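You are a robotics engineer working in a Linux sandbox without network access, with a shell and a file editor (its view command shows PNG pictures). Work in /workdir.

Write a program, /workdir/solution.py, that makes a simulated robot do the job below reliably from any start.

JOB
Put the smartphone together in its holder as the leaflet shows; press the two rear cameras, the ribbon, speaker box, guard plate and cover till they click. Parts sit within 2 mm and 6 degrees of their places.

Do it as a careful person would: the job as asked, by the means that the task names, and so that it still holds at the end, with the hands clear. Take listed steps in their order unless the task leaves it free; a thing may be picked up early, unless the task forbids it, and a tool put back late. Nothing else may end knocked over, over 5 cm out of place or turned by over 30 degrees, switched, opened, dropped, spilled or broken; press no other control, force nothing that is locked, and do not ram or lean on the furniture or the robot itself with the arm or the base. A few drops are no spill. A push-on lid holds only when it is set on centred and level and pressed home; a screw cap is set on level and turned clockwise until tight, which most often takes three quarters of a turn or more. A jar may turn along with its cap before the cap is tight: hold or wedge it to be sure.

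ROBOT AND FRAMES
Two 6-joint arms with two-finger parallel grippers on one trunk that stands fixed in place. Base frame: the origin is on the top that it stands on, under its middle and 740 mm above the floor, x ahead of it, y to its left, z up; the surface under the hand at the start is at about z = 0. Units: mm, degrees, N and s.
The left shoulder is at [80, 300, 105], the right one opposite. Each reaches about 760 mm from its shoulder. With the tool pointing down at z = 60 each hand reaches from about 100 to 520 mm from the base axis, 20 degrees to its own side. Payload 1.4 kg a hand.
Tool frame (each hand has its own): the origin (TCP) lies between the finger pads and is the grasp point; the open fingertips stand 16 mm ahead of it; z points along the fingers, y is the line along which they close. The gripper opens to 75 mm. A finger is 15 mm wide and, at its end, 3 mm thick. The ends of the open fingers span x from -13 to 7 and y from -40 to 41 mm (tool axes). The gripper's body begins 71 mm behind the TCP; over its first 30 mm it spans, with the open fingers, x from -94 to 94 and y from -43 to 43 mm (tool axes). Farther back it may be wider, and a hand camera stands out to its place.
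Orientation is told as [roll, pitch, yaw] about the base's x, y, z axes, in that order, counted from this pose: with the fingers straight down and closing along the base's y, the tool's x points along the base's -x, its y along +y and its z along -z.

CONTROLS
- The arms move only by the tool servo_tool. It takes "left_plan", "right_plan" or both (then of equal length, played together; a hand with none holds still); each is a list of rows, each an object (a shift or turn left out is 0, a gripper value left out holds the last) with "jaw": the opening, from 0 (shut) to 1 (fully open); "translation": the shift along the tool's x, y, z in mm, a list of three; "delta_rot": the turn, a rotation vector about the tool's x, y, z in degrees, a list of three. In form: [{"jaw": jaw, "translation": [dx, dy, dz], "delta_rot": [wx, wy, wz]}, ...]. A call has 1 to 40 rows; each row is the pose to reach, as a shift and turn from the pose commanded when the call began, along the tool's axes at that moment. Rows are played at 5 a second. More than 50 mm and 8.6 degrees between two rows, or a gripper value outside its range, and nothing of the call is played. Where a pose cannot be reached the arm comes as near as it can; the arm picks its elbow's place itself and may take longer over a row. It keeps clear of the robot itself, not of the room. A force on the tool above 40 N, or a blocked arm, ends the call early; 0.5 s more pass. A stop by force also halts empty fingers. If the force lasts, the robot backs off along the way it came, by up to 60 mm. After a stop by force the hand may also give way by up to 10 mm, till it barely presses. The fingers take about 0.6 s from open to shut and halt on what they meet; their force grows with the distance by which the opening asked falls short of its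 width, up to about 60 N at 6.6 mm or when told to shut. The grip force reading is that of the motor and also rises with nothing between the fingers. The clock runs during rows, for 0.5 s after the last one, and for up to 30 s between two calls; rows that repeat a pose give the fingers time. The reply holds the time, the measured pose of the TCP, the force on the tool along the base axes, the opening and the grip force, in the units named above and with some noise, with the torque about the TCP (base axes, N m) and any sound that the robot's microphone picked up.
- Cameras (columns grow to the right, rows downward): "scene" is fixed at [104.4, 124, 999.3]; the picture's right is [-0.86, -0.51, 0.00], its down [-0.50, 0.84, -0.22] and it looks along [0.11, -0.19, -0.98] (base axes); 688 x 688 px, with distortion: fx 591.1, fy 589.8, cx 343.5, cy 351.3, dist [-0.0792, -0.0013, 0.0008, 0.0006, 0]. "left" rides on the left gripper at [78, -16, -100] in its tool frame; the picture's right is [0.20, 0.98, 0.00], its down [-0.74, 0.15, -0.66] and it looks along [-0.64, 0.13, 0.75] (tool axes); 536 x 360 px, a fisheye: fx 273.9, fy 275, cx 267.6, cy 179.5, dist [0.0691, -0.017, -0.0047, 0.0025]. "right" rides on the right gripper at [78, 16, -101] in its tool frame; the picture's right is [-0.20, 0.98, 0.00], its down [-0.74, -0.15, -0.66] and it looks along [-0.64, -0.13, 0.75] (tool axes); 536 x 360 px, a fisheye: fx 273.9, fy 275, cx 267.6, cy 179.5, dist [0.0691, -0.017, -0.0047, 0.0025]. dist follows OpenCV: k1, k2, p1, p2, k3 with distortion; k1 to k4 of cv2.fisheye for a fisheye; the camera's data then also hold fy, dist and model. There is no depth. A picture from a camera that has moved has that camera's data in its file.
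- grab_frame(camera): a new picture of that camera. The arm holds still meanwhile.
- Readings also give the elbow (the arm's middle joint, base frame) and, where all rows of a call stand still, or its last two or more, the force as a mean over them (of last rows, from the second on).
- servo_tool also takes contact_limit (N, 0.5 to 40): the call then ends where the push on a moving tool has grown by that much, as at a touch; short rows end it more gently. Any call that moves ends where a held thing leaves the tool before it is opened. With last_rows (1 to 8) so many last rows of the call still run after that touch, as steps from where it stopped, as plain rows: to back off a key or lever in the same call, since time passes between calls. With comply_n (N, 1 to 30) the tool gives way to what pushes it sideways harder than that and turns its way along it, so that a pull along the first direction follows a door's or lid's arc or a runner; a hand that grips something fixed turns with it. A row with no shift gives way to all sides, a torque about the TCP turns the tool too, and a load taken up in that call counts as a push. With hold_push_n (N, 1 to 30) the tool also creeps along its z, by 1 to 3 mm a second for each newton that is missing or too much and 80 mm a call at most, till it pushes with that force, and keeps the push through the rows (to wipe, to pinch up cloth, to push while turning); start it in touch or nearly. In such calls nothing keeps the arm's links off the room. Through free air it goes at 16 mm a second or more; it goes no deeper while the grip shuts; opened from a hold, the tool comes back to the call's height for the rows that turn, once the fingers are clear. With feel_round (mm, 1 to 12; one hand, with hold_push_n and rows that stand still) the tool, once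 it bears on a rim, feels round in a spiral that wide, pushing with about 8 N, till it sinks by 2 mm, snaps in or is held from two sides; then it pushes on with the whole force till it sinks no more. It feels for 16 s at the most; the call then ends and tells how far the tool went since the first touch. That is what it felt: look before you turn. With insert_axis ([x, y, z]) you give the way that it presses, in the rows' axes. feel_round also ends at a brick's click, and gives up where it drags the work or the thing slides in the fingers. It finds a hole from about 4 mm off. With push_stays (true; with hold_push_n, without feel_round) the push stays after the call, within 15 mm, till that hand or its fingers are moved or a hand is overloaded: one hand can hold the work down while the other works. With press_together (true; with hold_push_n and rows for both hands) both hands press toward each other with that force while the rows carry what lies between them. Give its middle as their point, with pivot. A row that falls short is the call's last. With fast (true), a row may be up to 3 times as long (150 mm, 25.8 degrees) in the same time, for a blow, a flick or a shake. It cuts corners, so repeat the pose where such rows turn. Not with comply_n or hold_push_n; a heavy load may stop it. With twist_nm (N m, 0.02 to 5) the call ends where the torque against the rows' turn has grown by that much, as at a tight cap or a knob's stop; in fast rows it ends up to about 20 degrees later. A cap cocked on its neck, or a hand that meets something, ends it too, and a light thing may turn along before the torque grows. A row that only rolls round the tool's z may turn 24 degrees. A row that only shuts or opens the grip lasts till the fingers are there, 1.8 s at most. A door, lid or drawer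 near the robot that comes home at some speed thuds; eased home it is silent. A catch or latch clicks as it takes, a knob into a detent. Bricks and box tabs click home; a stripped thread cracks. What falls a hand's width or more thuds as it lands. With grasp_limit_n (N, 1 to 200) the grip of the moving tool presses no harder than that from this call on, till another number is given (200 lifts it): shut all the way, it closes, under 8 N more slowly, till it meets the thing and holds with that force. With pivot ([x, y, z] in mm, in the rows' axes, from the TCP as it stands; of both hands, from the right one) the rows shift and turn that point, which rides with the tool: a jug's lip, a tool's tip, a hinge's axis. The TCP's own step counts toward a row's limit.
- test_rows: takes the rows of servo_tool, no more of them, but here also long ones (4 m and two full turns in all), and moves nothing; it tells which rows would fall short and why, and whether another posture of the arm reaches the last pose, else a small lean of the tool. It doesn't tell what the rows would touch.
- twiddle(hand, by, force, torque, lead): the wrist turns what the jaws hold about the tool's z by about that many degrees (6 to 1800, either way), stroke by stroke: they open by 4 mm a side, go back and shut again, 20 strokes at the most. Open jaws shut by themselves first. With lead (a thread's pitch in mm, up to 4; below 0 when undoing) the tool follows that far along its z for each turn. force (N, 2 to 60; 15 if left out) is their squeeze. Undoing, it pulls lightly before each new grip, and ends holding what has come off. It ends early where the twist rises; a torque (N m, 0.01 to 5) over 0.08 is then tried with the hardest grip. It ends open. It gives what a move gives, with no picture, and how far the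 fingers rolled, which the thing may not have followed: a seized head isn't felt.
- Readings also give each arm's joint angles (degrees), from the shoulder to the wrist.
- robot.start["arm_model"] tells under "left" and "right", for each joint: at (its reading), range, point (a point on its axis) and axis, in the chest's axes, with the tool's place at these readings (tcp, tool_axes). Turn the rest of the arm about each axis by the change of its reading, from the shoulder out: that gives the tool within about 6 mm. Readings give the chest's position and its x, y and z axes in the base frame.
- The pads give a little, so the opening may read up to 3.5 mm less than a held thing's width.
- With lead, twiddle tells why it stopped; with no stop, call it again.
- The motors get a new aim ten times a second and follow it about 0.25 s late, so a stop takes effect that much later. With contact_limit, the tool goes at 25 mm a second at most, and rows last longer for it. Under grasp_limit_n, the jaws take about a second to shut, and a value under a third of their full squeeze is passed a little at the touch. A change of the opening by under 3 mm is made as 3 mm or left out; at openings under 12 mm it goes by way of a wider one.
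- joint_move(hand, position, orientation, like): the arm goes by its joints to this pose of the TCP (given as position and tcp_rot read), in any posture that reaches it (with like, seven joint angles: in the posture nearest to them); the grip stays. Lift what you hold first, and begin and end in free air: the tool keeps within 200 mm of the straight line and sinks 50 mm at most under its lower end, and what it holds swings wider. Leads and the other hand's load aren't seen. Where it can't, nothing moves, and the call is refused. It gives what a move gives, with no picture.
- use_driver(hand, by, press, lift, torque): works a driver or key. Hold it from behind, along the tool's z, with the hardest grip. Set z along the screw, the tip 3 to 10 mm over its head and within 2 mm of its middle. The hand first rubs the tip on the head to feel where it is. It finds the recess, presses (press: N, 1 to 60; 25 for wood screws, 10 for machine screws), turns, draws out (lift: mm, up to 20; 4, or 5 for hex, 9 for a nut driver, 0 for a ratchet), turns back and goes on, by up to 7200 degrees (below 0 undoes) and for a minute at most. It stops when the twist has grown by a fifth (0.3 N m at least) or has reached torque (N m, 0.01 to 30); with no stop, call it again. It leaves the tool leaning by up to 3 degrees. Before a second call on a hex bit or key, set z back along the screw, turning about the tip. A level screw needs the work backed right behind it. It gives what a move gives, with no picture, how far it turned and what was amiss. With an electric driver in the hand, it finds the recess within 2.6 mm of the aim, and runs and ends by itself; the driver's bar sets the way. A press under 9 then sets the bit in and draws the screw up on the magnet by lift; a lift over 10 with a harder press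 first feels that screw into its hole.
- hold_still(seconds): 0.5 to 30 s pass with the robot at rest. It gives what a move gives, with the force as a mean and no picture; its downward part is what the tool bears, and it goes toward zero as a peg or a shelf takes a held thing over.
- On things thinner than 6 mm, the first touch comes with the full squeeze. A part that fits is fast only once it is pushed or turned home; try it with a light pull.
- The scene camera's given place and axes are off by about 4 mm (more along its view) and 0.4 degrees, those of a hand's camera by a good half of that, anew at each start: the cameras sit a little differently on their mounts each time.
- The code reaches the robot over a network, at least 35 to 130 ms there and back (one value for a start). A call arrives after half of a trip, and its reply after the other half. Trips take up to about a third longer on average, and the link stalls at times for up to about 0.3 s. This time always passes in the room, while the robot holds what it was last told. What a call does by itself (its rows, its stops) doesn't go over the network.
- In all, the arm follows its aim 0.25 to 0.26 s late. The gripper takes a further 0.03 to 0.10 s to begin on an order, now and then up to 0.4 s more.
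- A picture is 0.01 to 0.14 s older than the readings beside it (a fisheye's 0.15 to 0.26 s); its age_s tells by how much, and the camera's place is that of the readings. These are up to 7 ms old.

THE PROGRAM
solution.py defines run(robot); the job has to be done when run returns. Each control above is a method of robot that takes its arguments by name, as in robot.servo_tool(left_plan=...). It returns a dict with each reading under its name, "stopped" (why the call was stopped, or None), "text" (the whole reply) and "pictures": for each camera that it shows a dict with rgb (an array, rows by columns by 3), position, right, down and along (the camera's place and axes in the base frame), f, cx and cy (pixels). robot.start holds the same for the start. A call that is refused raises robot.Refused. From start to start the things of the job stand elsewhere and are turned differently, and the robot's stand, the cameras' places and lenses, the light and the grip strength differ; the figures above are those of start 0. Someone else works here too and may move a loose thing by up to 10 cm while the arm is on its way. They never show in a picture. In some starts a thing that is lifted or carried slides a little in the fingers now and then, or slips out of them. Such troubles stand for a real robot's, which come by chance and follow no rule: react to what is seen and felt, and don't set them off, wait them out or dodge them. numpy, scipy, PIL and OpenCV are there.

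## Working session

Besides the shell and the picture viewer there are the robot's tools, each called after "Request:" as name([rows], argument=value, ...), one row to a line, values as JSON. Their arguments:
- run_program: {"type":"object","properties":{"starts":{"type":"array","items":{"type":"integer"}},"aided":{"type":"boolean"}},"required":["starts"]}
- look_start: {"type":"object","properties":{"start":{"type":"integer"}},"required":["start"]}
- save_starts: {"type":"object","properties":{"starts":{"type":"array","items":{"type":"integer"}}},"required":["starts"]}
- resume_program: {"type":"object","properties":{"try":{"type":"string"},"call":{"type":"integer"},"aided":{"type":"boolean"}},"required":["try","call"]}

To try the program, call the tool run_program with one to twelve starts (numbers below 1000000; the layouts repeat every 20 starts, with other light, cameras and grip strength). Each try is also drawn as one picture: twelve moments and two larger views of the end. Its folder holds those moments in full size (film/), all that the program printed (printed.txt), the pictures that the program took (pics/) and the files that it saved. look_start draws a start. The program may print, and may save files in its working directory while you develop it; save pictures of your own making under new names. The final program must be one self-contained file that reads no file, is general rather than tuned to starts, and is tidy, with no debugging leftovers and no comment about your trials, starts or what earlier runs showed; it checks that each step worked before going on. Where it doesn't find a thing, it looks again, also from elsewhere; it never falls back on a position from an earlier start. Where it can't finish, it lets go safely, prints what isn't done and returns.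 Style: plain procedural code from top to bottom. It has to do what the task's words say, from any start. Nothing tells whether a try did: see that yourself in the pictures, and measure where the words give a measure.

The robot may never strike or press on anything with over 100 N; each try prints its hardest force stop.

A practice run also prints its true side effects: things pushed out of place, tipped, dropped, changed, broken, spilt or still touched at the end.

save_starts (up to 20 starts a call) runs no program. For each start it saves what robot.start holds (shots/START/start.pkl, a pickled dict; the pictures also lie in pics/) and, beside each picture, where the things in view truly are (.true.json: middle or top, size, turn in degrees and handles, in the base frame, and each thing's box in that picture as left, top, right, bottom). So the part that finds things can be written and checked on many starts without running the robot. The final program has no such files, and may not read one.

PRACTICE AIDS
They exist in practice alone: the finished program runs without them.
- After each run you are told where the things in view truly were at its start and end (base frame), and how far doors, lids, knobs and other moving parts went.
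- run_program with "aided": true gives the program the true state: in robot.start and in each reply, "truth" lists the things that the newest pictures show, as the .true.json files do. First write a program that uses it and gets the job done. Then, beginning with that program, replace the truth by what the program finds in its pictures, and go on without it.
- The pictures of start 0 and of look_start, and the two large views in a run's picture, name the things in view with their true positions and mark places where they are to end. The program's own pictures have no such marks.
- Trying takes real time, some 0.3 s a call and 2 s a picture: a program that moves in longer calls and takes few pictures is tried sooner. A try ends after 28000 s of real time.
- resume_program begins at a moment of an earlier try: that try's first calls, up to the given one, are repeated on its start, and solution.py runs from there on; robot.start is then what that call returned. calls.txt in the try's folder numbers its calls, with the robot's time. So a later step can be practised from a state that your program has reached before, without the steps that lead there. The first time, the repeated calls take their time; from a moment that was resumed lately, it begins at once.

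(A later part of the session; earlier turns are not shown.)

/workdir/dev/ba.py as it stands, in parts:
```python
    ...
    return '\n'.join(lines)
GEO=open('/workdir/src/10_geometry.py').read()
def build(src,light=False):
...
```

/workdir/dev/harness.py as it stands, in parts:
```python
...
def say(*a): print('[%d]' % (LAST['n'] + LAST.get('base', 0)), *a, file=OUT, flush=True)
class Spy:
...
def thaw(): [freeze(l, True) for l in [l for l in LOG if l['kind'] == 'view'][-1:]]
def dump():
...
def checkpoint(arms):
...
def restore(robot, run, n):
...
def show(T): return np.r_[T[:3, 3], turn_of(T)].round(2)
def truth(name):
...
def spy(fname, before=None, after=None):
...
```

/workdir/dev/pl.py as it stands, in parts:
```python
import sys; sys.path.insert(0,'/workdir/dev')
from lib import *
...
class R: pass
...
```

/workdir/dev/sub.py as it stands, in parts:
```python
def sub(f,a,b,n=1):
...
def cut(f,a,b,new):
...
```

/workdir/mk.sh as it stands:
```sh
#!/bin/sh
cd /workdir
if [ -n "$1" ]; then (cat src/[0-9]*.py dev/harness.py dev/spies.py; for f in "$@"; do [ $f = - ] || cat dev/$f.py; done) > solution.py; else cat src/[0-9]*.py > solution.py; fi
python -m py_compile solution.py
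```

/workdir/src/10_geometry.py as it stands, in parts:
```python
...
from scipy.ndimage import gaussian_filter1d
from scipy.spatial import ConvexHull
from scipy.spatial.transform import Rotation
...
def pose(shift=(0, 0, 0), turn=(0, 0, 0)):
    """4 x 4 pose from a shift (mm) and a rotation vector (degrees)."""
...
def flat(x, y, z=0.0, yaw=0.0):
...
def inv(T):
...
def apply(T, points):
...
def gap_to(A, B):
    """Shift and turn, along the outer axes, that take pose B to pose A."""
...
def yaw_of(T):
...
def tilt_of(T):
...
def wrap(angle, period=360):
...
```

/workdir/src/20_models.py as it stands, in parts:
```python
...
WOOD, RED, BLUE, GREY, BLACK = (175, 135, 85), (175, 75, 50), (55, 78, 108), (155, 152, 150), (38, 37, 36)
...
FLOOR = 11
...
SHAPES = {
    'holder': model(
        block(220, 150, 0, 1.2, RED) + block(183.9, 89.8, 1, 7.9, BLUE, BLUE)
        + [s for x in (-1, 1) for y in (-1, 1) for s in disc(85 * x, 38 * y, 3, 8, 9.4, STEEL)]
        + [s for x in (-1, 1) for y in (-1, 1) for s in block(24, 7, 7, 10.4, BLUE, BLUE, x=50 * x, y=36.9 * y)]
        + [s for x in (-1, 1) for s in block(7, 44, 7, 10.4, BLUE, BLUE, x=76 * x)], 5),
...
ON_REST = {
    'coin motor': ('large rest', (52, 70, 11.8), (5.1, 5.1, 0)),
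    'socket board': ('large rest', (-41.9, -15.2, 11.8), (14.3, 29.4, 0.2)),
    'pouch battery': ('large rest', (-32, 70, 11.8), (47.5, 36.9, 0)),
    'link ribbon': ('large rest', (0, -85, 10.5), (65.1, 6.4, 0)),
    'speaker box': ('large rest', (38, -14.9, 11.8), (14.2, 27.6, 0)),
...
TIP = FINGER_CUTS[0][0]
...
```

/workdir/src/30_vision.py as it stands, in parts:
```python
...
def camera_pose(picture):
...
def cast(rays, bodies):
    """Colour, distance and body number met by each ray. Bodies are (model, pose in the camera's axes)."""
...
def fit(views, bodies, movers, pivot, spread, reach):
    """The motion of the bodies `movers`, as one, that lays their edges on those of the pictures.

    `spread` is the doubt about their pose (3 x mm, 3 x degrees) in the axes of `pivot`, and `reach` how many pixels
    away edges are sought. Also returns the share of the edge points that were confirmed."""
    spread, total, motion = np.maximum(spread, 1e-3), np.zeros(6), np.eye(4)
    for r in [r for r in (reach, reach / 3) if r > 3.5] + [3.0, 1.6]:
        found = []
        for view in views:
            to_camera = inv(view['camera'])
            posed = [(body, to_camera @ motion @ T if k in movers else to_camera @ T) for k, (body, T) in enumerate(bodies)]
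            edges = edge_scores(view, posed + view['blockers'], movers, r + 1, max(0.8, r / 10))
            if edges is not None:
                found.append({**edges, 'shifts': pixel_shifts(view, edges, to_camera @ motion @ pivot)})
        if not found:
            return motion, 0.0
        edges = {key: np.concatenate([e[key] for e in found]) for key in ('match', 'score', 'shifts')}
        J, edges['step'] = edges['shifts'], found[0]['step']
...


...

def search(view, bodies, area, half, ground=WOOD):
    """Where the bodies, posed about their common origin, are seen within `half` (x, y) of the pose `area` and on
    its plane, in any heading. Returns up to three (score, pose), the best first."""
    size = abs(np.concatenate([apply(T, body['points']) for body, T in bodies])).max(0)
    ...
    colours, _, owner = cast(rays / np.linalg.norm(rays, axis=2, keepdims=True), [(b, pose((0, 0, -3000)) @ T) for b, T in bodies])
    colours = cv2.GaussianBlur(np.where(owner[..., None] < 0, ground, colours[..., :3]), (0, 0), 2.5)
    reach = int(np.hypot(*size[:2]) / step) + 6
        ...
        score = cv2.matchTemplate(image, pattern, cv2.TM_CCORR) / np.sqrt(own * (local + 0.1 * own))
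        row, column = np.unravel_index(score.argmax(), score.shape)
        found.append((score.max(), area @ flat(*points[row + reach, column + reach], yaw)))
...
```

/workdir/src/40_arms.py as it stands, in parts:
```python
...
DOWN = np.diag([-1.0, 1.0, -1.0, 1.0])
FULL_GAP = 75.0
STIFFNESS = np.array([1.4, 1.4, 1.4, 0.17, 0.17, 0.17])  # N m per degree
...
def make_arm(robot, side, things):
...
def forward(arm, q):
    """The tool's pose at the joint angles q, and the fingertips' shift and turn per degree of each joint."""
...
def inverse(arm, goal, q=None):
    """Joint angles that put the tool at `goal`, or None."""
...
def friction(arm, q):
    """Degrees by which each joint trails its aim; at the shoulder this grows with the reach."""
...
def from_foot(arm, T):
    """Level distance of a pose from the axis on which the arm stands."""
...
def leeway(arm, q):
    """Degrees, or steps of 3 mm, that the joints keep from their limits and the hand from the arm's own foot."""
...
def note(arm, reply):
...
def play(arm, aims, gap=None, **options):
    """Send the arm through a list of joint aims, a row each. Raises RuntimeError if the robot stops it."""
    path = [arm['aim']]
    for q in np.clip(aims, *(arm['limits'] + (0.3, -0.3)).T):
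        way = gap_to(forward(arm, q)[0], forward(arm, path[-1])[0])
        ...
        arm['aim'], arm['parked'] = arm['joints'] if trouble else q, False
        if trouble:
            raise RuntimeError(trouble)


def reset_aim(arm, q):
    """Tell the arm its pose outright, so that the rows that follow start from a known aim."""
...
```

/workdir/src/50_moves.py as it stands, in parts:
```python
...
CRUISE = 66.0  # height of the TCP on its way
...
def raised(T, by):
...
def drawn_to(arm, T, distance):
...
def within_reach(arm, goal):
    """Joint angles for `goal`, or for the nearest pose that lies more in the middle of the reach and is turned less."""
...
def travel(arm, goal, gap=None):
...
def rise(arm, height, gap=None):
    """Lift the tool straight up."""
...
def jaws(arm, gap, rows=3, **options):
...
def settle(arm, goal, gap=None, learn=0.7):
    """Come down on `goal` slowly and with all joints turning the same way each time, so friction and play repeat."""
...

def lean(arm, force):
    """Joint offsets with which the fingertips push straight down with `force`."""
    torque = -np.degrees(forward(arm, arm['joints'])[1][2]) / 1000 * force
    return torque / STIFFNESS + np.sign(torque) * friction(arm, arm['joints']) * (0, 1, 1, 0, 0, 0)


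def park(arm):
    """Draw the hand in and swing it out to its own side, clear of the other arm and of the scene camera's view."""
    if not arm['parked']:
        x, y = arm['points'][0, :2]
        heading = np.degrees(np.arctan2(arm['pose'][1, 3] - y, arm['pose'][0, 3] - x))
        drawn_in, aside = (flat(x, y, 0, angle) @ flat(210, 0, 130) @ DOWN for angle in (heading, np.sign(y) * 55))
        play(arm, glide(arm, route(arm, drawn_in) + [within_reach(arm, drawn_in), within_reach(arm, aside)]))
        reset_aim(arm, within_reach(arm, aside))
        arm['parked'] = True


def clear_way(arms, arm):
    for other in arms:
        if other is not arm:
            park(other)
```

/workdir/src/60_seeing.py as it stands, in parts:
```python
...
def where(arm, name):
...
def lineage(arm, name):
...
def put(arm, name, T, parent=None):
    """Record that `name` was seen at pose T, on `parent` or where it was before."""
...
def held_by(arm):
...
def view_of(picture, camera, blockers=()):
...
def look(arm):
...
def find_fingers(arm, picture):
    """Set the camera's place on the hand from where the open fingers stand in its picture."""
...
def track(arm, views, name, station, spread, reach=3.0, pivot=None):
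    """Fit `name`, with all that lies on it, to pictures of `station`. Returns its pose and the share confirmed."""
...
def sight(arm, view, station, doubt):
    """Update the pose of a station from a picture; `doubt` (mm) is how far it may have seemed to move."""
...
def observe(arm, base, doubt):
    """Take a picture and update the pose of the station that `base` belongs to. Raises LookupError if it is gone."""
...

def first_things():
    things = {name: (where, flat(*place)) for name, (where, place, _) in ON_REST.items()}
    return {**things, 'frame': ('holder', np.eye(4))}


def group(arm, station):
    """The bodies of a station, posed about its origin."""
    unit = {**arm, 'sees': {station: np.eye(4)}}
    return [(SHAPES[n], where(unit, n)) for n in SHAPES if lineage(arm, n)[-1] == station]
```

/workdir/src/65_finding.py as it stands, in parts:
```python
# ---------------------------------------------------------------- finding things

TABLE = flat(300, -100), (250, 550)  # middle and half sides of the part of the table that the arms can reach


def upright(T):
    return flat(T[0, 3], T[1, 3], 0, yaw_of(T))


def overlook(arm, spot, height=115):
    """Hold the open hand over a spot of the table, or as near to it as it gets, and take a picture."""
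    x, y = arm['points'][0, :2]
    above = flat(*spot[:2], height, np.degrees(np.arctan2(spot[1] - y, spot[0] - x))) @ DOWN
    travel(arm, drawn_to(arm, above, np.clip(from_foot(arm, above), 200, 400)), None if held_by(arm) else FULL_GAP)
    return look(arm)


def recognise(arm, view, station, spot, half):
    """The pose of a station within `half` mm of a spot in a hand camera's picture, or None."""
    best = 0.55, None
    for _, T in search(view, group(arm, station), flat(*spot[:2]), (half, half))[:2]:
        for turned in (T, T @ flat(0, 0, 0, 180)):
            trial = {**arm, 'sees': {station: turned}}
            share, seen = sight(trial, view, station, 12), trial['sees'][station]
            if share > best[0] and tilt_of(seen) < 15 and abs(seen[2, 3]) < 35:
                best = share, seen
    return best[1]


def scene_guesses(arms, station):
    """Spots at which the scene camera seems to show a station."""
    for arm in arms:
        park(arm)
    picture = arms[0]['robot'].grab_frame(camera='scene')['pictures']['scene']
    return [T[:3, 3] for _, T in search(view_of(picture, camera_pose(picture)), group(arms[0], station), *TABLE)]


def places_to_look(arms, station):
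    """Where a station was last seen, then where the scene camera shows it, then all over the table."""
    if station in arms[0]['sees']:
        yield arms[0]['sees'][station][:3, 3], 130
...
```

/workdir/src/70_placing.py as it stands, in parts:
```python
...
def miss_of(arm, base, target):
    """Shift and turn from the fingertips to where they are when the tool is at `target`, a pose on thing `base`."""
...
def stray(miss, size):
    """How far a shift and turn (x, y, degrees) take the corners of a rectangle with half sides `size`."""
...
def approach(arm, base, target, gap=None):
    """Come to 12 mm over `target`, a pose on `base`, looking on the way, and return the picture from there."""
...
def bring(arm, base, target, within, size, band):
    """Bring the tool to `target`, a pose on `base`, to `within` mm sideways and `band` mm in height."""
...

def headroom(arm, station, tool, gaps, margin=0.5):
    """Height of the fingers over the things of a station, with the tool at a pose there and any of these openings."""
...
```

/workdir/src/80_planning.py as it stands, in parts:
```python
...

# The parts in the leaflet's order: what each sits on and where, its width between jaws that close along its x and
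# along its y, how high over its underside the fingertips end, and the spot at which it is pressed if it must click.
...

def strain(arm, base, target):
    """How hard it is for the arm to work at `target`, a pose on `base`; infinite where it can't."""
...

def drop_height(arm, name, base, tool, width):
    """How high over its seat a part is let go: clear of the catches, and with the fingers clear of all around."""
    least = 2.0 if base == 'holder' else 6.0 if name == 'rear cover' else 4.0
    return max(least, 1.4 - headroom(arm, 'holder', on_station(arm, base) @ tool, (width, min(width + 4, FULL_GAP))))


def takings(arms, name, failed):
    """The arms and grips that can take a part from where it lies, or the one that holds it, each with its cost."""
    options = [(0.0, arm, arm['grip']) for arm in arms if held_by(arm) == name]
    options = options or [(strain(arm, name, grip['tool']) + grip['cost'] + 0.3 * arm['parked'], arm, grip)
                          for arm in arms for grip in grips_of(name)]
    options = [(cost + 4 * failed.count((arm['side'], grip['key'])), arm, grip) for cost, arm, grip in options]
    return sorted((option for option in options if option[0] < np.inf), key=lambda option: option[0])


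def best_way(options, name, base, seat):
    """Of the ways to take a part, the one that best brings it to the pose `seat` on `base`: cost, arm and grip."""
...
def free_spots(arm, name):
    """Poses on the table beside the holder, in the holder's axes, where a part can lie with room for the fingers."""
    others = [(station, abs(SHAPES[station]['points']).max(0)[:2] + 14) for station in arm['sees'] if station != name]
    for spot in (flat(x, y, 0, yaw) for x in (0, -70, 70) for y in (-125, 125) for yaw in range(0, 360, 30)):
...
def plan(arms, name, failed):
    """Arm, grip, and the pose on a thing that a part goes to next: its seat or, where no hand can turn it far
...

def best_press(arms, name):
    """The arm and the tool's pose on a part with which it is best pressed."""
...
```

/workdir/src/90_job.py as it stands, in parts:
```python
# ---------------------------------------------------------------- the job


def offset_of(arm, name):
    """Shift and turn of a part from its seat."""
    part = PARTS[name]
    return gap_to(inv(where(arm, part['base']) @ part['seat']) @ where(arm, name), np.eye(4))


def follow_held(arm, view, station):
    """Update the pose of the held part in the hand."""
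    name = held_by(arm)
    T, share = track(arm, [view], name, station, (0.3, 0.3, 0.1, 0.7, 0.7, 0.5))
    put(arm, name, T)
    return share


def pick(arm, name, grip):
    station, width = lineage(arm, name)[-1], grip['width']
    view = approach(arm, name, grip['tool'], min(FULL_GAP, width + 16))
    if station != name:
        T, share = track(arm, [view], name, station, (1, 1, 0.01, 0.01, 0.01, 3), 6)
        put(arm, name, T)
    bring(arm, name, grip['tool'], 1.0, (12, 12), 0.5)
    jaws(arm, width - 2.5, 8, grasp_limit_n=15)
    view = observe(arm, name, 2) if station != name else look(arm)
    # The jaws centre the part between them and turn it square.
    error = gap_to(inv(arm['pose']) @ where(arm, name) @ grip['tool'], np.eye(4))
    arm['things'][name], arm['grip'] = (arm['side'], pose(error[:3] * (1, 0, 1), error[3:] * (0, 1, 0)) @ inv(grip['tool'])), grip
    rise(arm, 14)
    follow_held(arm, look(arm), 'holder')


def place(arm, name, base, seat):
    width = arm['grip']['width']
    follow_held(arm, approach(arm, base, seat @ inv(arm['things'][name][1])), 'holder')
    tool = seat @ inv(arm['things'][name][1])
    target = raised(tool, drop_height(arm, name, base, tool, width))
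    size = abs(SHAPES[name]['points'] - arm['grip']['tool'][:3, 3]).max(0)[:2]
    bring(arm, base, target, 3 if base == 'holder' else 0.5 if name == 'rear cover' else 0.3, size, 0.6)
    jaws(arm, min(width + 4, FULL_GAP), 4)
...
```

```bash
cd /workdir && cat > /tmp/e.py <<'E'
import sys; sys.path.insert(0,'/workdir/dev')
from sub import *
sub('src/10_geometry.py',"from scipy.spatial import ConvexHull","from scipy.optimize import linprog\nfrom scipy.spatial import ConvexHull")
# search: peaks by place
sub('src/30_vision.py',"def search(view, bodies, area, half, ground=WOOD):","def search(view, bodies, area, half, count):")
sub('src/30_vision.py',"Returns up to three (score, pose), the best first.","Returns the poses of the `count` best matches, the best first.")
sub('src/30_vision.py',"owner[..., None] < 0, ground,","owner[..., None] < 0, WOOD,")
sub('src/30_vision.py',"    found = []\n    for yaw in range(-180, 180, 6):","    best, heading = -1.0, 0\n    for yaw in range(-180, 180, 6):")
cut('src/30_vision.py',"        row, column = np.unravel_index(score.argmax()",None,'''        best, heading = np.maximum(best, score), np.where(score > best, yaw, heading)
    found = []
    for _ in range(count):
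        row, column = np.unravel_index(best.argmax(), best.shape)
        found.append(area @ flat(*points[row + reach, column + reach], heading[row, column]))
        cv2.circle(best, (int(column), int(row)), int(max(min(size[:2]), 8) / step), -1, -1)
    return found


''')
sub('src/40_arms.py',"""        if trouble:
            raise RuntimeError(trouble)
""","""        if trouble:
            raise LookupError(held_by(arm)) if 'left the tool' in trouble and held_by(arm) else RuntimeError(trouble)
""")
sub('src/40_arms.py','''a row each. Raises RuntimeError if the robot stops it."""''','''a row each.

    Raises LookupError if the held part slips out, and RuntimeError if the move is cut short in any other way."""''')
cut('src/50_moves.py','def lean(','def park','''def lean(arm, force):
    """Joint offsets with which the fingertips push with `force` (N along the base's axes)."""
    torque = np.degrees(forward(arm, arm['joints'])[1][:3].T @ force) / 1000
    return torque / STIFFNESS + np.sign(torque) * friction(arm, arm['joints']) * (0, 1, 1, 0, 0, 0)


def ease(arm, aim, rows=4, **options):
    """Shift the aim slowly to `aim` and stay there a moment."""
    play(arm, list(np.linspace(arm['aim'], aim, rows + 1)[1:]) + [aim] * 2, **options)


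def back_off(arm):
    """After a mishap, bring the hand up into free air."""
    if not arm['parked']:
        try:
            rise(arm, max(CRUISE + 5 - arm['pose'][2, 3], 5))
            reset_aim(arm, within_reach(arm, arm['pose']))
        except (RuntimeError, LookupError, arm['robot'].Refused):
            pass


''')
cut('src/60_seeing.py','def first_things',None,'''def first_things():
    things = {name: (rest, flat(*place)) for name, (rest, place, _) in ON_REST.items()}
    return {**things, 'frame': ('holder', np.eye(4))}


def on_station(arm, name):
    """The pose of a thing in the axes of its station."""
    return inv(where(arm, lineage(arm, name)[-1])) @ where(arm, name)


def group(arm, station, without=None):
    """The bodies of a station, posed about its origin."""
    return [(SHAPES[n], on_station(arm, n)) for n in SHAPES if lineage(arm, n)[-1] == station and without not in lineage(arm, n)]


def height_over(bodies, points):
    """How high points stand over the bodies below them, or over the table."""
    eye = pose((0, 0, -1e5))
    X = apply(eye, points)
    distance = np.linalg.norm(X, axis=1)
    depth = cast(X / distance[:, None], [(body, eye @ T) for body, T in bodies])[1]
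    return np.minimum(depth - distance, points[:, 2])


def headroom(bodies, tool, gaps, margin=0.5):
    """Height of the fingers over the bodies, with the tool at a pose among them and any of these openings."""
    points = [(x, side * (gap / 2 + y), TIP - up)
              for up in (0, 1, 2, 4, 7) for gap in gaps for side in (-1, 1)
              for x in np.linspace(-3.8 - 1.16 * up - margin, 6.5 + margin, 14 + 2 * up)
              for y in np.linspace(-margin, 2.7 + 0.2 * up + margin, 6)]
    return height_over(bodies, apply(tool, points)).min()


def examine(arm, name, spread, reach=4):
    """Look at a part from two sides and update its pose. Raises LookupError if it isn't there."""
    station = lineage(arm, name)[-1]
    first = observe(arm, name, 5)
    seen_from = inv(where(arm, arm['things'][name][0])) @ first['camera']
    above = flat(*where(arm, name)[:3, 3] + (0, 0, 30 + TIP), yaw_of(arm['pose'] @ DOWN))
    travel(arm, max((above @ flat(0, 0, 0, turn) @ DOWN for turn in (-70, 70)), key=lambda T: leeway(arm, inverse(arm, T))))
    second = observe(arm, name, 8)
    first['camera'] = where(arm, arm['things'][name][0]) @ seen_from
    T, share = track(arm, [first, second], name, station, spread, reach)
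    if share < 0.33:
        raise LookupError(name)
    put(arm, name, T)
    return share


''')
cut('src/70_placing.py','def headroom',None,'''def touch_down(arm, base, target, within):
    """Set the fingertips lightly on a surface, at which the tool has the pose `target` on `base`."""
    for _ in range(4):
        settle(arm, where(arm, base) @ raised(target, -0.3), None, 0)
        observe(arm, base, 3)
        miss = miss_of(arm, base, target)
        if np.linalg.norm(miss[:2]) < within and miss[2] > -2:
            return


''')
open('/workdir/src/65_finding.py','w').write('''# ---------------------------------------------------------------- finding things

TABLE = flat(300, -100), (250, 550)  # middle and half sides of the part of the table that the arms can reach
STATIONS = ('small rest', 'holder', 'rear cover', 'large rest')


def upright(T):
    return flat(T[0, 3], T[1, 3], 0, yaw_of(T))


def overlook(arms, spot, height):
    """Hold a hand over a spot of the table, or as near to it as it gets. Returns that arm and its picture."""
    arm = min(arms, key=lambda arm: from_foot(arm, flat(*spot[:2])) + 60 * arm['parked'] - 2000 * bool(held_by(arm)))
    clear_way(arms, arm)
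    x, y = arm['points'][0, :2]
    above = flat(*spot[:2], height, np.degrees(np.arctan2(spot[1] - y, spot[0] - x))) @ DOWN
    travel(arm, drawn_to(arm, above, np.clip(from_foot(arm, above) + 15, 200, 420)), None if held_by(arm) else FULL_GAP)
    return arm, look(arm)


def spot_station(arms, station, spot, half):
    """Look for a station within `half` mm of a spot and, if it is there, tell both arms its pose."""
    arm, view = overlook(arms, spot, 115)
    best = 0.65, None
    for T in search(view, group(arm, station), flat(*spot[:2]), (half, half), 2):
        for turned in (T, T @ flat(0, 0, 0, 180)):
            trial = {**arm, 'sees': {station: turned}}
            share, seen = sight(trial, view, station, 12), trial['sees'][station]
            if share > best[0] and tilt_of(seen) < 25 and abs(seen[2, 3]) < 40:
                best = share, seen
    if best[1] is not None:
        for each in arms:
            each['sees'][station] = best[1] if each is arm else upright(best[1])
    return best[1] is not None


def lying_pose(bodies, name, T):
    """How a part comes to lie on the bodies when it is let down from the pose T."""
    points = SHAPES[name]['points']
    half, low = abs(points[:, :2]).max(0) - 0.7, points[:, 2].min()
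    sole = np.array([(x, y, 0) for x in np.linspace(-1, 1, 11) for y in np.linspace(-1, 1, 11)]) * np.r_[half, 0]
    ground = 50 - height_over(bodies, apply(upright(T), sole) + (0, 0, 50))
    z, dx, dy = linprog((1, 0, 0), -np.c_[np.ones(len(sole)), sole[:, :2]], -ground, bounds=[(0, 50), (-1, 1), (-1, 1)]).x
    return upright(T) @ pose((0, 0, z - low), np.degrees(np.arctan((dy, -dx, 0))))


def spot_part(arms, name, spot, half):
    """Look for a loose part within `half` mm of a spot and, if it is there, record how it lies and near what."""
    arm, view = overlook(arms, spot, 80)
    things, eye, heading = arm['things'], view['camera'][:3, 3], yaw_of(arm['sees'][name])

    def apart(station, point):
        outside = abs(apply(inv(where(arm, station)), point)[:2]) - abs(SHAPES[station]['points'][:, :2]).max(0)
        return np.linalg.norm(np.maximum(outside, 0))

    near = [s for s in STATIONS if s not in things and apart(s, np.r_[spot[:2], 0]) < half + 70]
    near = sorted((s for s in near if sight(arm, view, s, 12) > 0.5), key=lambda s: apart(s, np.r_[spot[:2], 0]))
    if not near:
        return False
    area = where(arm, near[0]) @ flat(*apply(inv(where(arm, near[0])), np.r_[spot[:2], 0])[:2])
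    best = 0.5, None, None
    for T in search(view, [(SHAPES[name], np.eye(4))], area, (half, half), 6):
        station = min(near, key=lambda s: apart(s, T[:3, 3]))
        bodies, to_station = group(arm, station), inv(where(arm, station))
        ray = apply(to_station, np.linspace(T[:3, 3], eye, 400)[:60])
        point = ray[np.flatnonzero(np.r_[True, height_over(bodies, ray[1:]) < 0])[-1]]
        for turn in (0, 90, 180, 270):
            lying = lying_pose(bodies, name, flat(*point, yaw_of(to_station @ T) + turn))
            if any(np.linalg.norm(gap_to(lying, other)[:2]) < 4 and lying[2, 3] > other[2, 3]
                   for body, other in bodies if abs(body['points']).max() < 8):
                continue
            trial = {**arm, 'things': {**things, name: (station, lying)}}
            seen, share = track(trial, [view], name, station, (2, 2, 0.7, 3, 3, 6), 7)
            share -= abs(wrap(yaw_of(seen) - heading)) / 1200
            if share > best[0]:
                best = share, station, seen
    if best[1] is None:
        return False
    put(arm, name, best[2], best[1])
    try:
        travel(arm, flat(*best[2][:3, 3] + (0, 0, 30 + TIP), yaw_of(arm['pose'] @ DOWN)) @ DOWN)
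        examine(arm, name, (1, 1, 0.5, 2, 2, 4))
    except LookupError:
        del things[name]
        return False
    return True


def places_to_look(arms, name):
    """Spots at which to look for a thing, and how far round them: where it was last seen, where the scene camera
    seems to show it, and then all over the table."""
    last = arms[0]['sees'].get(name)
    if last is not None:
        yield last[:3, 3], 130 if name in STATIONS else 70
    if name not in STATIONS:
        for angle in np.radians((0, 90, 180, 270)):
            yield last[:2, 3] + 75 * np.array([np.cos(angle), np.sin(angle)]), 70
    for arm in arms:
        park(arm)
    picture = arms[0]['robot'].grab_frame(camera='scene')['pictures']['scene']
    bodies = group(arms[0], name)
    for T in search(view_of(picture, camera_pose(picture)), bodies, *TABLE, 3) if abs(bodies[0][0]['points']).max() > 20 else ():
        yield T[:3, 3], 60
    step = 200 if name in STATIONS else 120
    spots = [(x, y) for x in range(180, 450, step) for y in range(-560, 480, step)]
    for spot in sorted(spots, key=lambda spot: np.linalg.norm(spot - (TABLE[0] if last is None else last)[:2, 3])):
        yield spot, 0.65 * step


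def find(arms, name):
    """Find a station or a part that has gone astray. Raises RuntimeError if it is nowhere to be seen."""
    for spot, half in places_to_look(arms, name):
        if (spot_station if name in STATIONS else spot_part)(arms, name, spot, half):
            for arm in arms if name not in STATIONS else ():
                del arm['sees'][name]
            return
    raise RuntimeError('the %s was not found' % name)


def lose(arms, name):
    """Record that a thing is no longer where it was thought to be."""
    last = upright(where(min(arms, key=lambda arm: arm['parked']), name))
    arms[0]['things'].pop(name, None)
    for arm in arms:
        arm['sees'][name] = last


''')
cut('src/80_planning.py','# The parts in the leaflet','def strain','''# The parts in the leaflet's order: what each sits on and where; its width between jaws that close along its x and
# along its y; how high over its underside the fingertips end; the least height from which it is let go; and the spot
# at which it is pressed if it must click.
PARTS = {
    'coin motor': ('frame', (58, 24.2, FLOOR), (10, 10), 0.8, 4, None),
    'selfie camera': ('frame', (-64.8, 8.6, FLOOR), (8, 8), 0.8, 4, None),
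    'ear speaker': ('frame', (-64.8, -6.7, FLOOR), (8, 14), 0.8, 4, None),
    'socket board': ('frame', (57.9, -7.4, FLOOR), (23.7, 47), -1.1, 4, None),
    'motherboard': ('frame', (-43.4, -0.2, FLOOR), (31.7, None), -0.8, 4, None),
    'small camera': ('frame', (-47.5, 23.2, FLOOR), (10, 10), 2.0, 4, (0, 0, 6.6)),
    'large camera': ('frame', (-62.3, 23.2, FLOOR), (12.8, 12.8), 2.5, 4, (0, 0, 7.2)),
    'pouch battery': ('frame', (9.5, 0, FLOOR), (68.6, 55.6), 1.0, 3.5, None),
    'link ribbon': ('frame', (8.5, -19.9, 14.5), (None, 10.1), -1.3, 4, (0, 0, 1.4)),
    'guard plate': ('frame', (-54, -7.8, 14.4), (31.7, 45.4), -1.3, 3.7, (0, 0.5, 2.3)),
    'speaker box': ('frame', (58, 9.5, 14.2), (23.7, 42.9), -0.7, 3.9, (0, 0, 1.75)),
    'finger reader': ('guard plate', (4, 8, 1.1), (12.4, 12.4), 0.6, 2.5, None),
    'rear cover': ('frame', (0, 0, 11.2), (None, 68.9), 2.0, 6.3, (0, 0, 6.8)),
}
PARTS = {name: {'base': base, 'seat': flat(*seat), 'widths': widths, 'tips': tips, 'drop': drop, 'spot': spot}
         for name, (base, seat, widths, tips, drop, spot) in PARTS.items()}


def grips_of(name):
    """The ways to hold a part: the tool's pose on it, the width between the jaws, and how awkward that is."""
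    part, grips = PARTS[name], []
    for pitch in (0, 12, -12, 24, 32):
        for offset in (0, -20, 20, -35, 35, -50, 50) if name == 'rear cover' else (0,):
            for yaw in (0, 90, 180, 270):
                # The boards are best taken where their chips reach to the edge.
                across = {'socket board': 6, 'motherboard': -3}.get(name, 0) * (yaw % 180 == 90)
                tool = flat(offset, across, part['tips'], yaw) @ DOWN @ pose(turn=(0, pitch, 0)) @ pose((-2, 0, -TIP))
                width = part['widths'][yaw % 180 == 0]
                grips += [{'tool': tool, 'width': width, 'key': (name, yaw, offset, pitch), 'opening': min((width or 0) + 16, FULL_GAP),
                           'touch': False, 'cost': abs(offset) / 20 + abs(pitch) / 6 + (name == 'socket board' and not across)}]
    return [grip for grip in grips if grip['width']]


def fitted_grips(arm, name):
    """The ways to hold a part where it lies now: the fingers go no deeper than what lies round it lets them."""
    if name not in arm['things'] or name in ON_REST and np.linalg.norm(gap_to(on_station(arm, name), flat(*ON_REST[name][1]))[:3]) < 3:
        return grips_of(name)
    bodies, T, grips = group(arm, lineage(arm, name)[-1], name), on_station(arm, name), []
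    for grip in grips_of(name):
        opening = min(grip['width'] + 5, FULL_GAP)
        lift = max(0, 0.5 - headroom(bodies, T @ grip['tool'], (grip['width'], opening)))
        if lift + PARTS[name]['tips'] < SHAPES[name]['points'][:, 2].max() - 0.8:
            grips.append({**grip, 'tool': raised(grip['tool'], lift), 'opening': opening, 'touch': lift > 0, 'cost': grip['cost'] + 2 * lift})
    return grips


''')
cut('src/80_planning.py','def drop_height','def best_way','''def drop_height(arm, name, base, tool, width):
    """How high over its seat a part is let go: clear of the catches, and with the fingers clear of all around."""
    room = headroom(group(arm, 'holder', name), on_station(arm, base) @ tool, (width, min(width + 4, FULL_GAP)))
    return max(2.0 if base == 'holder' else PARTS[name]['drop'], 1.4 - room)


def takings(arms, name, failed):
    """The arms and grips that can take a part from where it lies, or the one that holds it, each with its cost."""
    options = [(0.0, arm, arm['grip']) for arm in arms if held_by(arm) == name]
    options = options or [(strain(arm, name, grip['tool']) + grip['cost'] + 0.3 * arm['parked'], arm, grip)
                          for grip in fitted_grips(arms[0], name) for arm in arms]
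    options = [(cost + 2 * failed.count((arm['side'], grip['key'])), arm, grip) for cost, arm, grip in options]
    return sorted((option for option in options if option[0] < np.inf), key=lambda option: option[0])


''')
sub('src/80_planning.py',"for station in arm['sees'] if station != name]","for station in STATIONS if station != name]")
cut('src/80_planning.py','def best_press',None,'''def best_press(arms, name, spot):
    """The arm and the tool's pose on a part with which it is best pressed at a spot."""
    options = []
    for arm in arms:
        for yaw in range(0, 360, 45):
            tool = flat(*spot, yaw) @ DOWN @ pose((-1.35, 0, -TIP))
            turn = np.linalg.norm(gap_to(where(arm, name) @ tool, arm['pose'])[3:])
            room = headroom(group(arm, 'holder', name), on_station(arm, name) @ tool, (0,), 1)
            options.append((strain(arm, name, tool) + 2 * arm['parked'] + turn / 120 + 3 * max(0, 1 - room), arm, tool))
    return min(options, key=lambda option: option[0])[1:]


''')
open('/workdir/src/90_job.py','w').write('''# ---------------------------------------------------------------- the job


def offset_of(arm, name):
    """Shift and turn of a part from its seat."""
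    part = PARTS[name]
    return gap_to(inv(where(arm, part['base']) @ part['seat']) @ where(arm, name), np.eye(4))


def follow_held(arm, view, station):
    """Update the pose of the held part, which may ride up and tip between the jaws. Raises LookupError if it is gone."""
    name = held_by(arm)
    if arm['gap'] < arm['grip']['width'] - 2.2:
        raise LookupError(name)
    put(arm, name, arm['pose'] @ arm['grip']['taken'])
    pivot = where(arm, name) @ flat(0, 0, 0, arm['grip']['key'][1])
    T, share = track(arm, [view], name, station, (0.2, 0.15, 1.0, 1, 3, 0.5), 4, pivot)
    put(arm, name, T)
    return share


def pick(arm, name, grip):
    station = lineage(arm, name)[-1]
    view = approach(arm, name, grip['tool'], grip['opening'])
    if station != name:
        T, share = track(arm, [view], name, station, (1, 1, 0.01, 0.01, 0.01, 3), 6)
        if share < 0.3:
            raise LookupError(name)
        put(arm, name, T)
    if grip['touch']:
        touch_down(arm, name, raised(grip['tool'], -0.7), 1.2)
    else:
        bring(arm, name, grip['tool'], 1.0, (12, 12), 0.5)
    play(arm, [arm['aim' if grip['touch'] else 'joints']] * 8, grip['width'] - 2.5, grasp_limit_n=15)
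    if arm['gap'] < grip['width'] - 2.2:
        jaws(arm, grip['opening'])
        raise RuntimeError('the jaws missed the ' + name)
    if station != name:
        observe(arm, name, 2)
    # The jaws centre the part between them and turn it square.
    error = gap_to(inv(arm['pose']) @ where(arm, name) @ grip['tool'], np.eye(4))
    arm['grip'] = {**grip, 'taken': pose(error[:3] * (1, 0, 1), error[3:] * (0, 1, 0)) @ inv(grip['tool'])}
    arm['things'][name] = arm['side'], arm['grip']['taken']
    rise(arm, 14)


def place(arm, name, base, seat):
    width = arm['grip']['width']
    follow_held(arm, approach(arm, base, seat @ inv(arm['things'][name][1])), 'holder')
    tool = seat @ inv(arm['things'][name][1])
    target = raised(tool, drop_height(arm, name, base, tool, width))
    size = abs(SHAPES[name]['points'] - arm['grip']['tool'][:3, 3]).max(0)[:2]
    bring(arm, base, target, 3 if base == 'holder' else 0.5 if name == 'rear cover' else 0.3, size, 0.6)
    jaws(arm, min(width + 4, FULL_GAP), 4)
    arm['things'][name] = base, raised(seat, 1.0 if base != 'holder' and PARTS[name]['spot'] else 0)


def check(arm, name):
    """Draw the hand back from a part and see how it lies."""
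    rise(arm, 12)
    jaws(arm, FULL_GAP)
    examine(arm, name, (1, 1, 0.4 if PARTS[name]['spot'] else 0.1, 0.5, 0.5, 3))


def press(arms, name):
    """Press on a part with the shut fingertips, harder and harder, until it clicks."""
    arm, tool = best_press(arms, name, PARTS[name]['spot'])
    clear_way(arms, arm)
    approach(arm, name, raised(tool, -4), 0)
    touch_down(arm, name, tool, 1.5)
    rest, clicks = arm['joints'], arm['clicks']
    for force in (10, 16, 22, 28, 34):
        ease(arm, rest + lean(arm, (0, 0, -force)))
        if arm['clicks'] > clicks:
            put(arm, name, where(arm, name) @ pose((0, 0, -offset_of(arm, name)[2])))
            break
    ease(arm, rest)
    check(arm, name)


def nudge(arms, name):
    """Set a finger on a part that has caught on the rim of its seat, and draw it in."""
    offset, points = offset_of(arms[0], name), SHAPES[name]['points']
    top = 50 - height_over([(SHAPES[name], np.eye(4))], np.array([(x, y, 50.0) for x in (-2, 0, 2) for y in (-2, 0, 2)])).min()
    arm, tool = best_press(arms, name, (0, 0, top))
    clear_way(arms, arm)
    approach(arm, name, raised(tool, -4), 0)
    touch_down(arm, name, tool, 1.5)
    way = -where(arm, 'frame')[:3, :3] @ np.r_[offset[:2], 0] / max(np.linalg.norm(offset[:2]), 0.3)
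    rest = arm['joints']
    ease(arm, rest + lean(arm, (0, 0, -1.5)))
    ease(arm, rest + lean(arm, 3 * way - (0, 0, 1.5)) - np.r_[np.zeros(5), offset[5] * np.sign(forward(arm, rest)[1][5, 5])], 8)
    ease(arm, arm['joints'])
    seat = where(arm, PARTS[name]['base']) @ PARTS[name]['seat']
    put(arm, name, seat @ pose(offset[:3] * (0.3, 0.3, bool(PARTS[name]['spot']))))
    check(arm, name)


def install(arms, name):
    """Bring a part from wherever it lies to its seat, and press it home if it must click. True once that is seen."""
    part, things, clicks = PARTS[name], arms[0]['things'], sum(arm['clicks'] for arm in arms)
    size, missing, tried, nudges = abs(SHAPES[name]['points']).max(0)[:2], [], [], 0
    for _ in range(20):
        try:
            while missing:
                find(arms, missing[-1])
                missing.pop()
            off = stray(offset_of(arms[0], name)[[0, 1, 5]], size) if lineage(arms[0], name)[-1] == 'holder' else np.inf
            clicked = sum(arm['clicks'] for arm in arms) > clicks
            if clicked and off < 3 or not part['spot'] and off < (0.9 if nudges else 0.6):
                things[name] = part['base'], inv(where(arms[0], part['base'])) @ where(arms[0], name)
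                return True
            if part['spot'] and off < 1.2:
                press(arms, name)
            elif off < 3 and nudges < 3:
                nudges += 1
                nudge(arms, name)
            else:
                arm, grip, base, seat = plan(arms, name, tried)
                tried.append((arm['side'], grip['key']))
                clear_way(arms, arm)
                if not held_by(arm):
                    pick(arm, name, grip)
                place(arm, name, base, seat)
                nudges = 0
                check(arm, name)
        except LookupError as error:
            lose(arms, error.args[0])
            missing.append(error.args[0])
            for arm in arms:
                back_off(arm)
        except RuntimeError:
            for arm in arms:
                back_off(arm)
    return False


def run(robot):
    things = first_things()
    arms = [make_arm(robot, side, things) for side in ('left', 'right')]
    for arm in arms:
        park(arm)
        if find_fingers(arm, robot.grab_frame(camera=arm['side'])['pictures'][arm['side']]) < 0.6:
            find_fingers(arm, robot.start['pictures'][arm['side']])
    for station in STATIONS:
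        find(arms, station)
    for name in PARTS:
        install(arms, name)
    for arm in arms:
        park(arm)
''')
E
python /tmp/e.py; cat > dev/spies.py <<'E'
spy('play', before=lambda *a, **k: thaw())
spy('install', before=lambda arms, name: (LAST.update(tag=name), say('==', name), checkpoint(arms)), after=lambda r, arms, name: r or say('FAILED', name))
spy('plan', after=lambda r, arms, name, failed: say('  plan', r[0]['side'], r[1]['key'][1:], r[2], 'touch' * int(r[1]['touch'])))
spy('find_fingers', after=lambda r, arm, pic: r < 0.8 and say('fingers %.2f' % r))
spy('spot_station', after=lambda r, arms, st, spot, half: say('spot', st, np.round(spot), r and show(arms[0]['sees'][st])))
spy('spot_part', after=lambda r, arms, st, spot, half: say('spot', st, np.round(spot), r and (arms[0]['things'][st][0], show(arms[0]['things'][st][1]), show(where(arms[0], st))), LAST.get('truth', {}).get(st)))
spy('sight', after=lambda r, arm, view, st, doubt: r < 0.62 and 'spot_station' not in [f.name for f in traceback.extract_stack()] and say('   sight', st, doubt, '%.2f' % r))
spy('bring', before=lambda *a: LAST.update(b0=LAST['n']), after=lambda r, arm, base, target, *a: say('  brought', miss_of(arm, base, target), 'calls', LAST['n'] - LAST['b0']))
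spy('touch_down', before=lambda *a: LAST.update(b0=LAST['n']), after=lambda r, arm, base, target, *a: say('  touched', miss_of(arm, base, target), 'calls', LAST['n'] - LAST['b0'], 'F', arm['force']))
spy('follow_held', after=lambda r, arm, *a: say('  held %.2f' % r, show(inv(arm['grip']['taken']) @ arm['things'][held_by(arm)][1]), 'gap', arm['gap'], truth(held_by(arm))))
spy('examine', after=lambda r, arm, name, *a: say('  examined %.2f' % r, offset_of(arm, name), truth(name)))
spy('press', before=lambda *a: say('  press'))
spy('nudge', before=lambda *a: say('  NUDGE'))
spy('lose', before=lambda arms, name: (say('  LOST', name), checkpoint(arms)))
spy('observe'); spy('settle'); spy('pick'); spy('place'); spy('find')
_run = run
def run(robot):
    try: (experiment if 'experiment' in globals() else _run)(Spy(robot))
    finally: dump()
E
cat > dev/t2.py <<'E'
def experiment(robot):
    arms = restore(robot, '025_start1', 322); LAST['base'] = 337; L, R = arms
    for a in arms: note(a, robot.start)
    L['aim'] = L['joints']; L['parked'] = False; R['parked'] = True; R['aim'] = within_reach(R, flat(*R['points'][0, :2], 0, -55) @ flat(210, 0, 130) @ DOWN)
    for a in arms: a['sees']['rear cover'] = flat(462, -71, 0, 100)
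    name = 'guard plate'; L['things'][name] = ('left', inv(flat(0, 0, 14, 90) @ DOWN)); L['things']['link ribbon'] = first_things()['link ribbon']
    LAST['tag'] = name; lose(arms, name); back_off(L); find(arms, name); install(arms, name); install(arms, 'finger reader')
E
./mk.sh t2; python dev/pl.py | cut -c1-200
```

```text
0 R90/4 L0/4 L0/4 R90/6 L90/5 L90/4 L0/4 R90/4 R180/4 L90/4 R90/4 L90/2 R180/6 2s
1 R180/4 L0/4 L0/4 R90/6 L90/5 L90/4 L0/4 R90/4 R180/4(7) L90/4 R180/4 L90/2 R180/6 2s
2 R180/4 L0/4 L90/4 R90/6 L90/5 L180p24/6 L90/5 R90/4 R180/4 L90/4 R180/4 L0/2 L0/6 2s
3 R90/4 R180/4 L90/4 R90/6 L90/5 R180/4 R180/4 R90/4 R0p12/4 L90/4 R90/4 R180/2 R180/6 2s
4 R180/4 L0/4 L0/4 R90/6 L90/5 L0/4 L0/4 R90/4 R180p12/4>[70.0, -125.0, 30] L0/4 L90/4 R180/4 L0/2 R180p-12/6 2s
5 R0/4 R180/4 R90/4 R90/6 R90/5 R180/4 R180/4 R0/4 R0/4 R90/4 R0/4 R180/2 R0/6 1s
6 R90/4 R90/4 L90/4 R90/6 L90/5 R180/4 R180/4 R90/4 R0p24/6 L90/4 R90/4 R180/2 R180-35/6 2s
7 R90/4 L90/4 L90/4 R90/6 L90/5(6) R90/4 L0p-12/4 R90/4 R0p12/4 L90/4(6) R90/4 R90/2 R0+20/6(5) 2s
8 R0/4 R90/4 R90/4 R90/6 R90/5 R90/4 R180/4 R90/4 R0/4 R90/4 R0/4 R90/2 R180/6 1s
9 R90/4 L0/4 L0/4 R90/6 L90/5 L90/4 L0/4 R90/4 R180/4 L90/4 R180/4 L90/2 R180/6 1s
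10 R0/4 R180/4 R180/4 R90/6 R90/5 R180/4 R180/4 R90/4 R0/4 R90/4 R0/4 R180/2 R180/6 1s
11 R180/4 L0/4 L0/4 R90/6 L90/5 L90/4 L0/4 R90/4 R180/4 L90/4 R180/4 L90/2 R180+20/6 2s
12 R90/4 L0/4 L0/4 R90/6 L90/5 L90/4 L0/4 R90/4 R0p24/6(5) L90/4 R90/4 L90/2 R0/2>[70.0, 125.0, 0] R180/6 7s
13 R0/4 R180/4 R180/4 R0/6 R90/5 R180/4 R180/4 R0/4 R0p12/4 R90/4 R0/4 R180/2 R180/6 1s
14 R180/4 L90/4 L0/4 R90/6 L90/5 L90/4 L90/5(6) R90/4 R180/4 L90/4 R180/4 L90/2 R180p-12/6 2s
15 R180/4 L0/4 L0/4 R90/6 L90/5 L90/4 L0/4 R90/4 R180/4 L90/4 R180/4 L0/2 R180p-12/6 1s
16 R180/4 L0/4 L0/4 R90/6 L90/5 L90/4 L0/4 R90/4 R180/4 L90/4 R180/4 L90/2 R180/6 1s
17 R90/4 L0/4 L0/4 R90/6 L90/5 L0/4 L0/4 R90/4 R0/2>[70.0, -125.0, 30] R180/4 L90/4 R90/4 L90/2 R180p-12/6 2s
18 R180/4 L0/4 L0/4 R90/6 L90/5 L90/4(5) L90p32/3>[70.0, -125.0, 30] L0/4 R90/4 R180/4(5) L90/4 R180/4 L0/2 L180/2>[-70.0, 125.0, 0] L0/6 10s
19 R0/4 R180/4 R180/4 R90/6 R90/5 R180/4 R180/4 R90/4 R0/4 R90/4 R0/4 R180/2 R180/6 2s
```

Request:
resume_program(try="runs/025_start1", call=337, aided=true)

```text
start 1: the program ran to its end; ended at 616 s after 74 calls; force stops 0; side effects: none; picture: runs/026_start1/film.png
truly, at the start (base frame, mm): ear speaker middle [305.0, 261.0, 13.0], turned -92.0 degrees; selfie camera middle [303.0, 206.0, 13.0], turned -92.0 degrees; coin motor middle [381.0, -345.0, 13.0], turned -88.0 degrees; motherboard middle [390.0, 245.0, 12.0], turned -92.0 degrees; socket board middle [292.0, -254.0, 13.0], turned -88.0 degrees; pouch battery middle [378.0, -261.0, 13.0], turned -88.0 degrees; finger reader middle [301.0, 151.0, 12.0], turned -92.0 degrees; large camera middle [239.0, 249.0, 15.0], turned -92.0 degrees; small camera middle [236.0, 174.0, 14.0], turned -92.0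 degrees; link ribbon middle [224.0, -299.0, 10.0], turned -88.0 degrees; speaker box middle [295.0, -334.0, 12.0], turned -88.0 degrees; guard plate middle [384.0, 165.0, 12.0], turned -92.0 degrees; rear cover middle [462.0, -71.0, 4.0], turned 100.0 degrees; large parts rest middle [309.0, -296.0, 6.0], turned -88.0 degrees; green slim plug middle [395.0, 406.0, 4.0], turned -90.0 degrees; small parts rest middle [318.0, 205.0, 6.0], turned -92.0 degrees
truly, at the end (base frame, mm): coin motor middle [317.0, -98.0, 13.0], turned -89.0 degrees; motherboard middle [293.0, 3.0, 13.0], turned -90.0 degrees; socket board middle [285.0, -98.0, 13.0], turned -91.0 degrees; pouch battery middle [292.0, -50.0, 13.0], turned -90.0 degrees; finger reader middle [293.0, 10.0, 17.0], turned -90.0 degrees; large camera middle [316.0, 22.0, 15.0], turned -89.0 degrees; small camera middle [316.0, 7.0, 15.0], turned -91.0 degrees; link ribbon middle [225.0, -299.0, 10.0], turned -88.0 degrees; speaker box middle [295.0, -334.0, 12.0], turned -88.0 degrees; guard plate middle [285.0, 14.0, 16.0], turned -91.0 degrees; rear cover middle [462.0, -71.0, 4.0], turned 100.0 degrees; smartphone frame middle [293.0, -40.0, 12.0], turned -90.0 degrees; small parts rest middle [318.0, 205.0, 6.0], turned -92.0 degrees; large parts rest middle [309.0, -296.0, 6.0], turned -88.0 degrees; smartphone leaflet middle [628.0, -109.0, 133.0], turned -91.0 degrees; green slim plug middle [395.0, 406.0, 4.0], turned -90.0 degrees
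real s 1002 cpu 12 calls 74 sim 615.6
```

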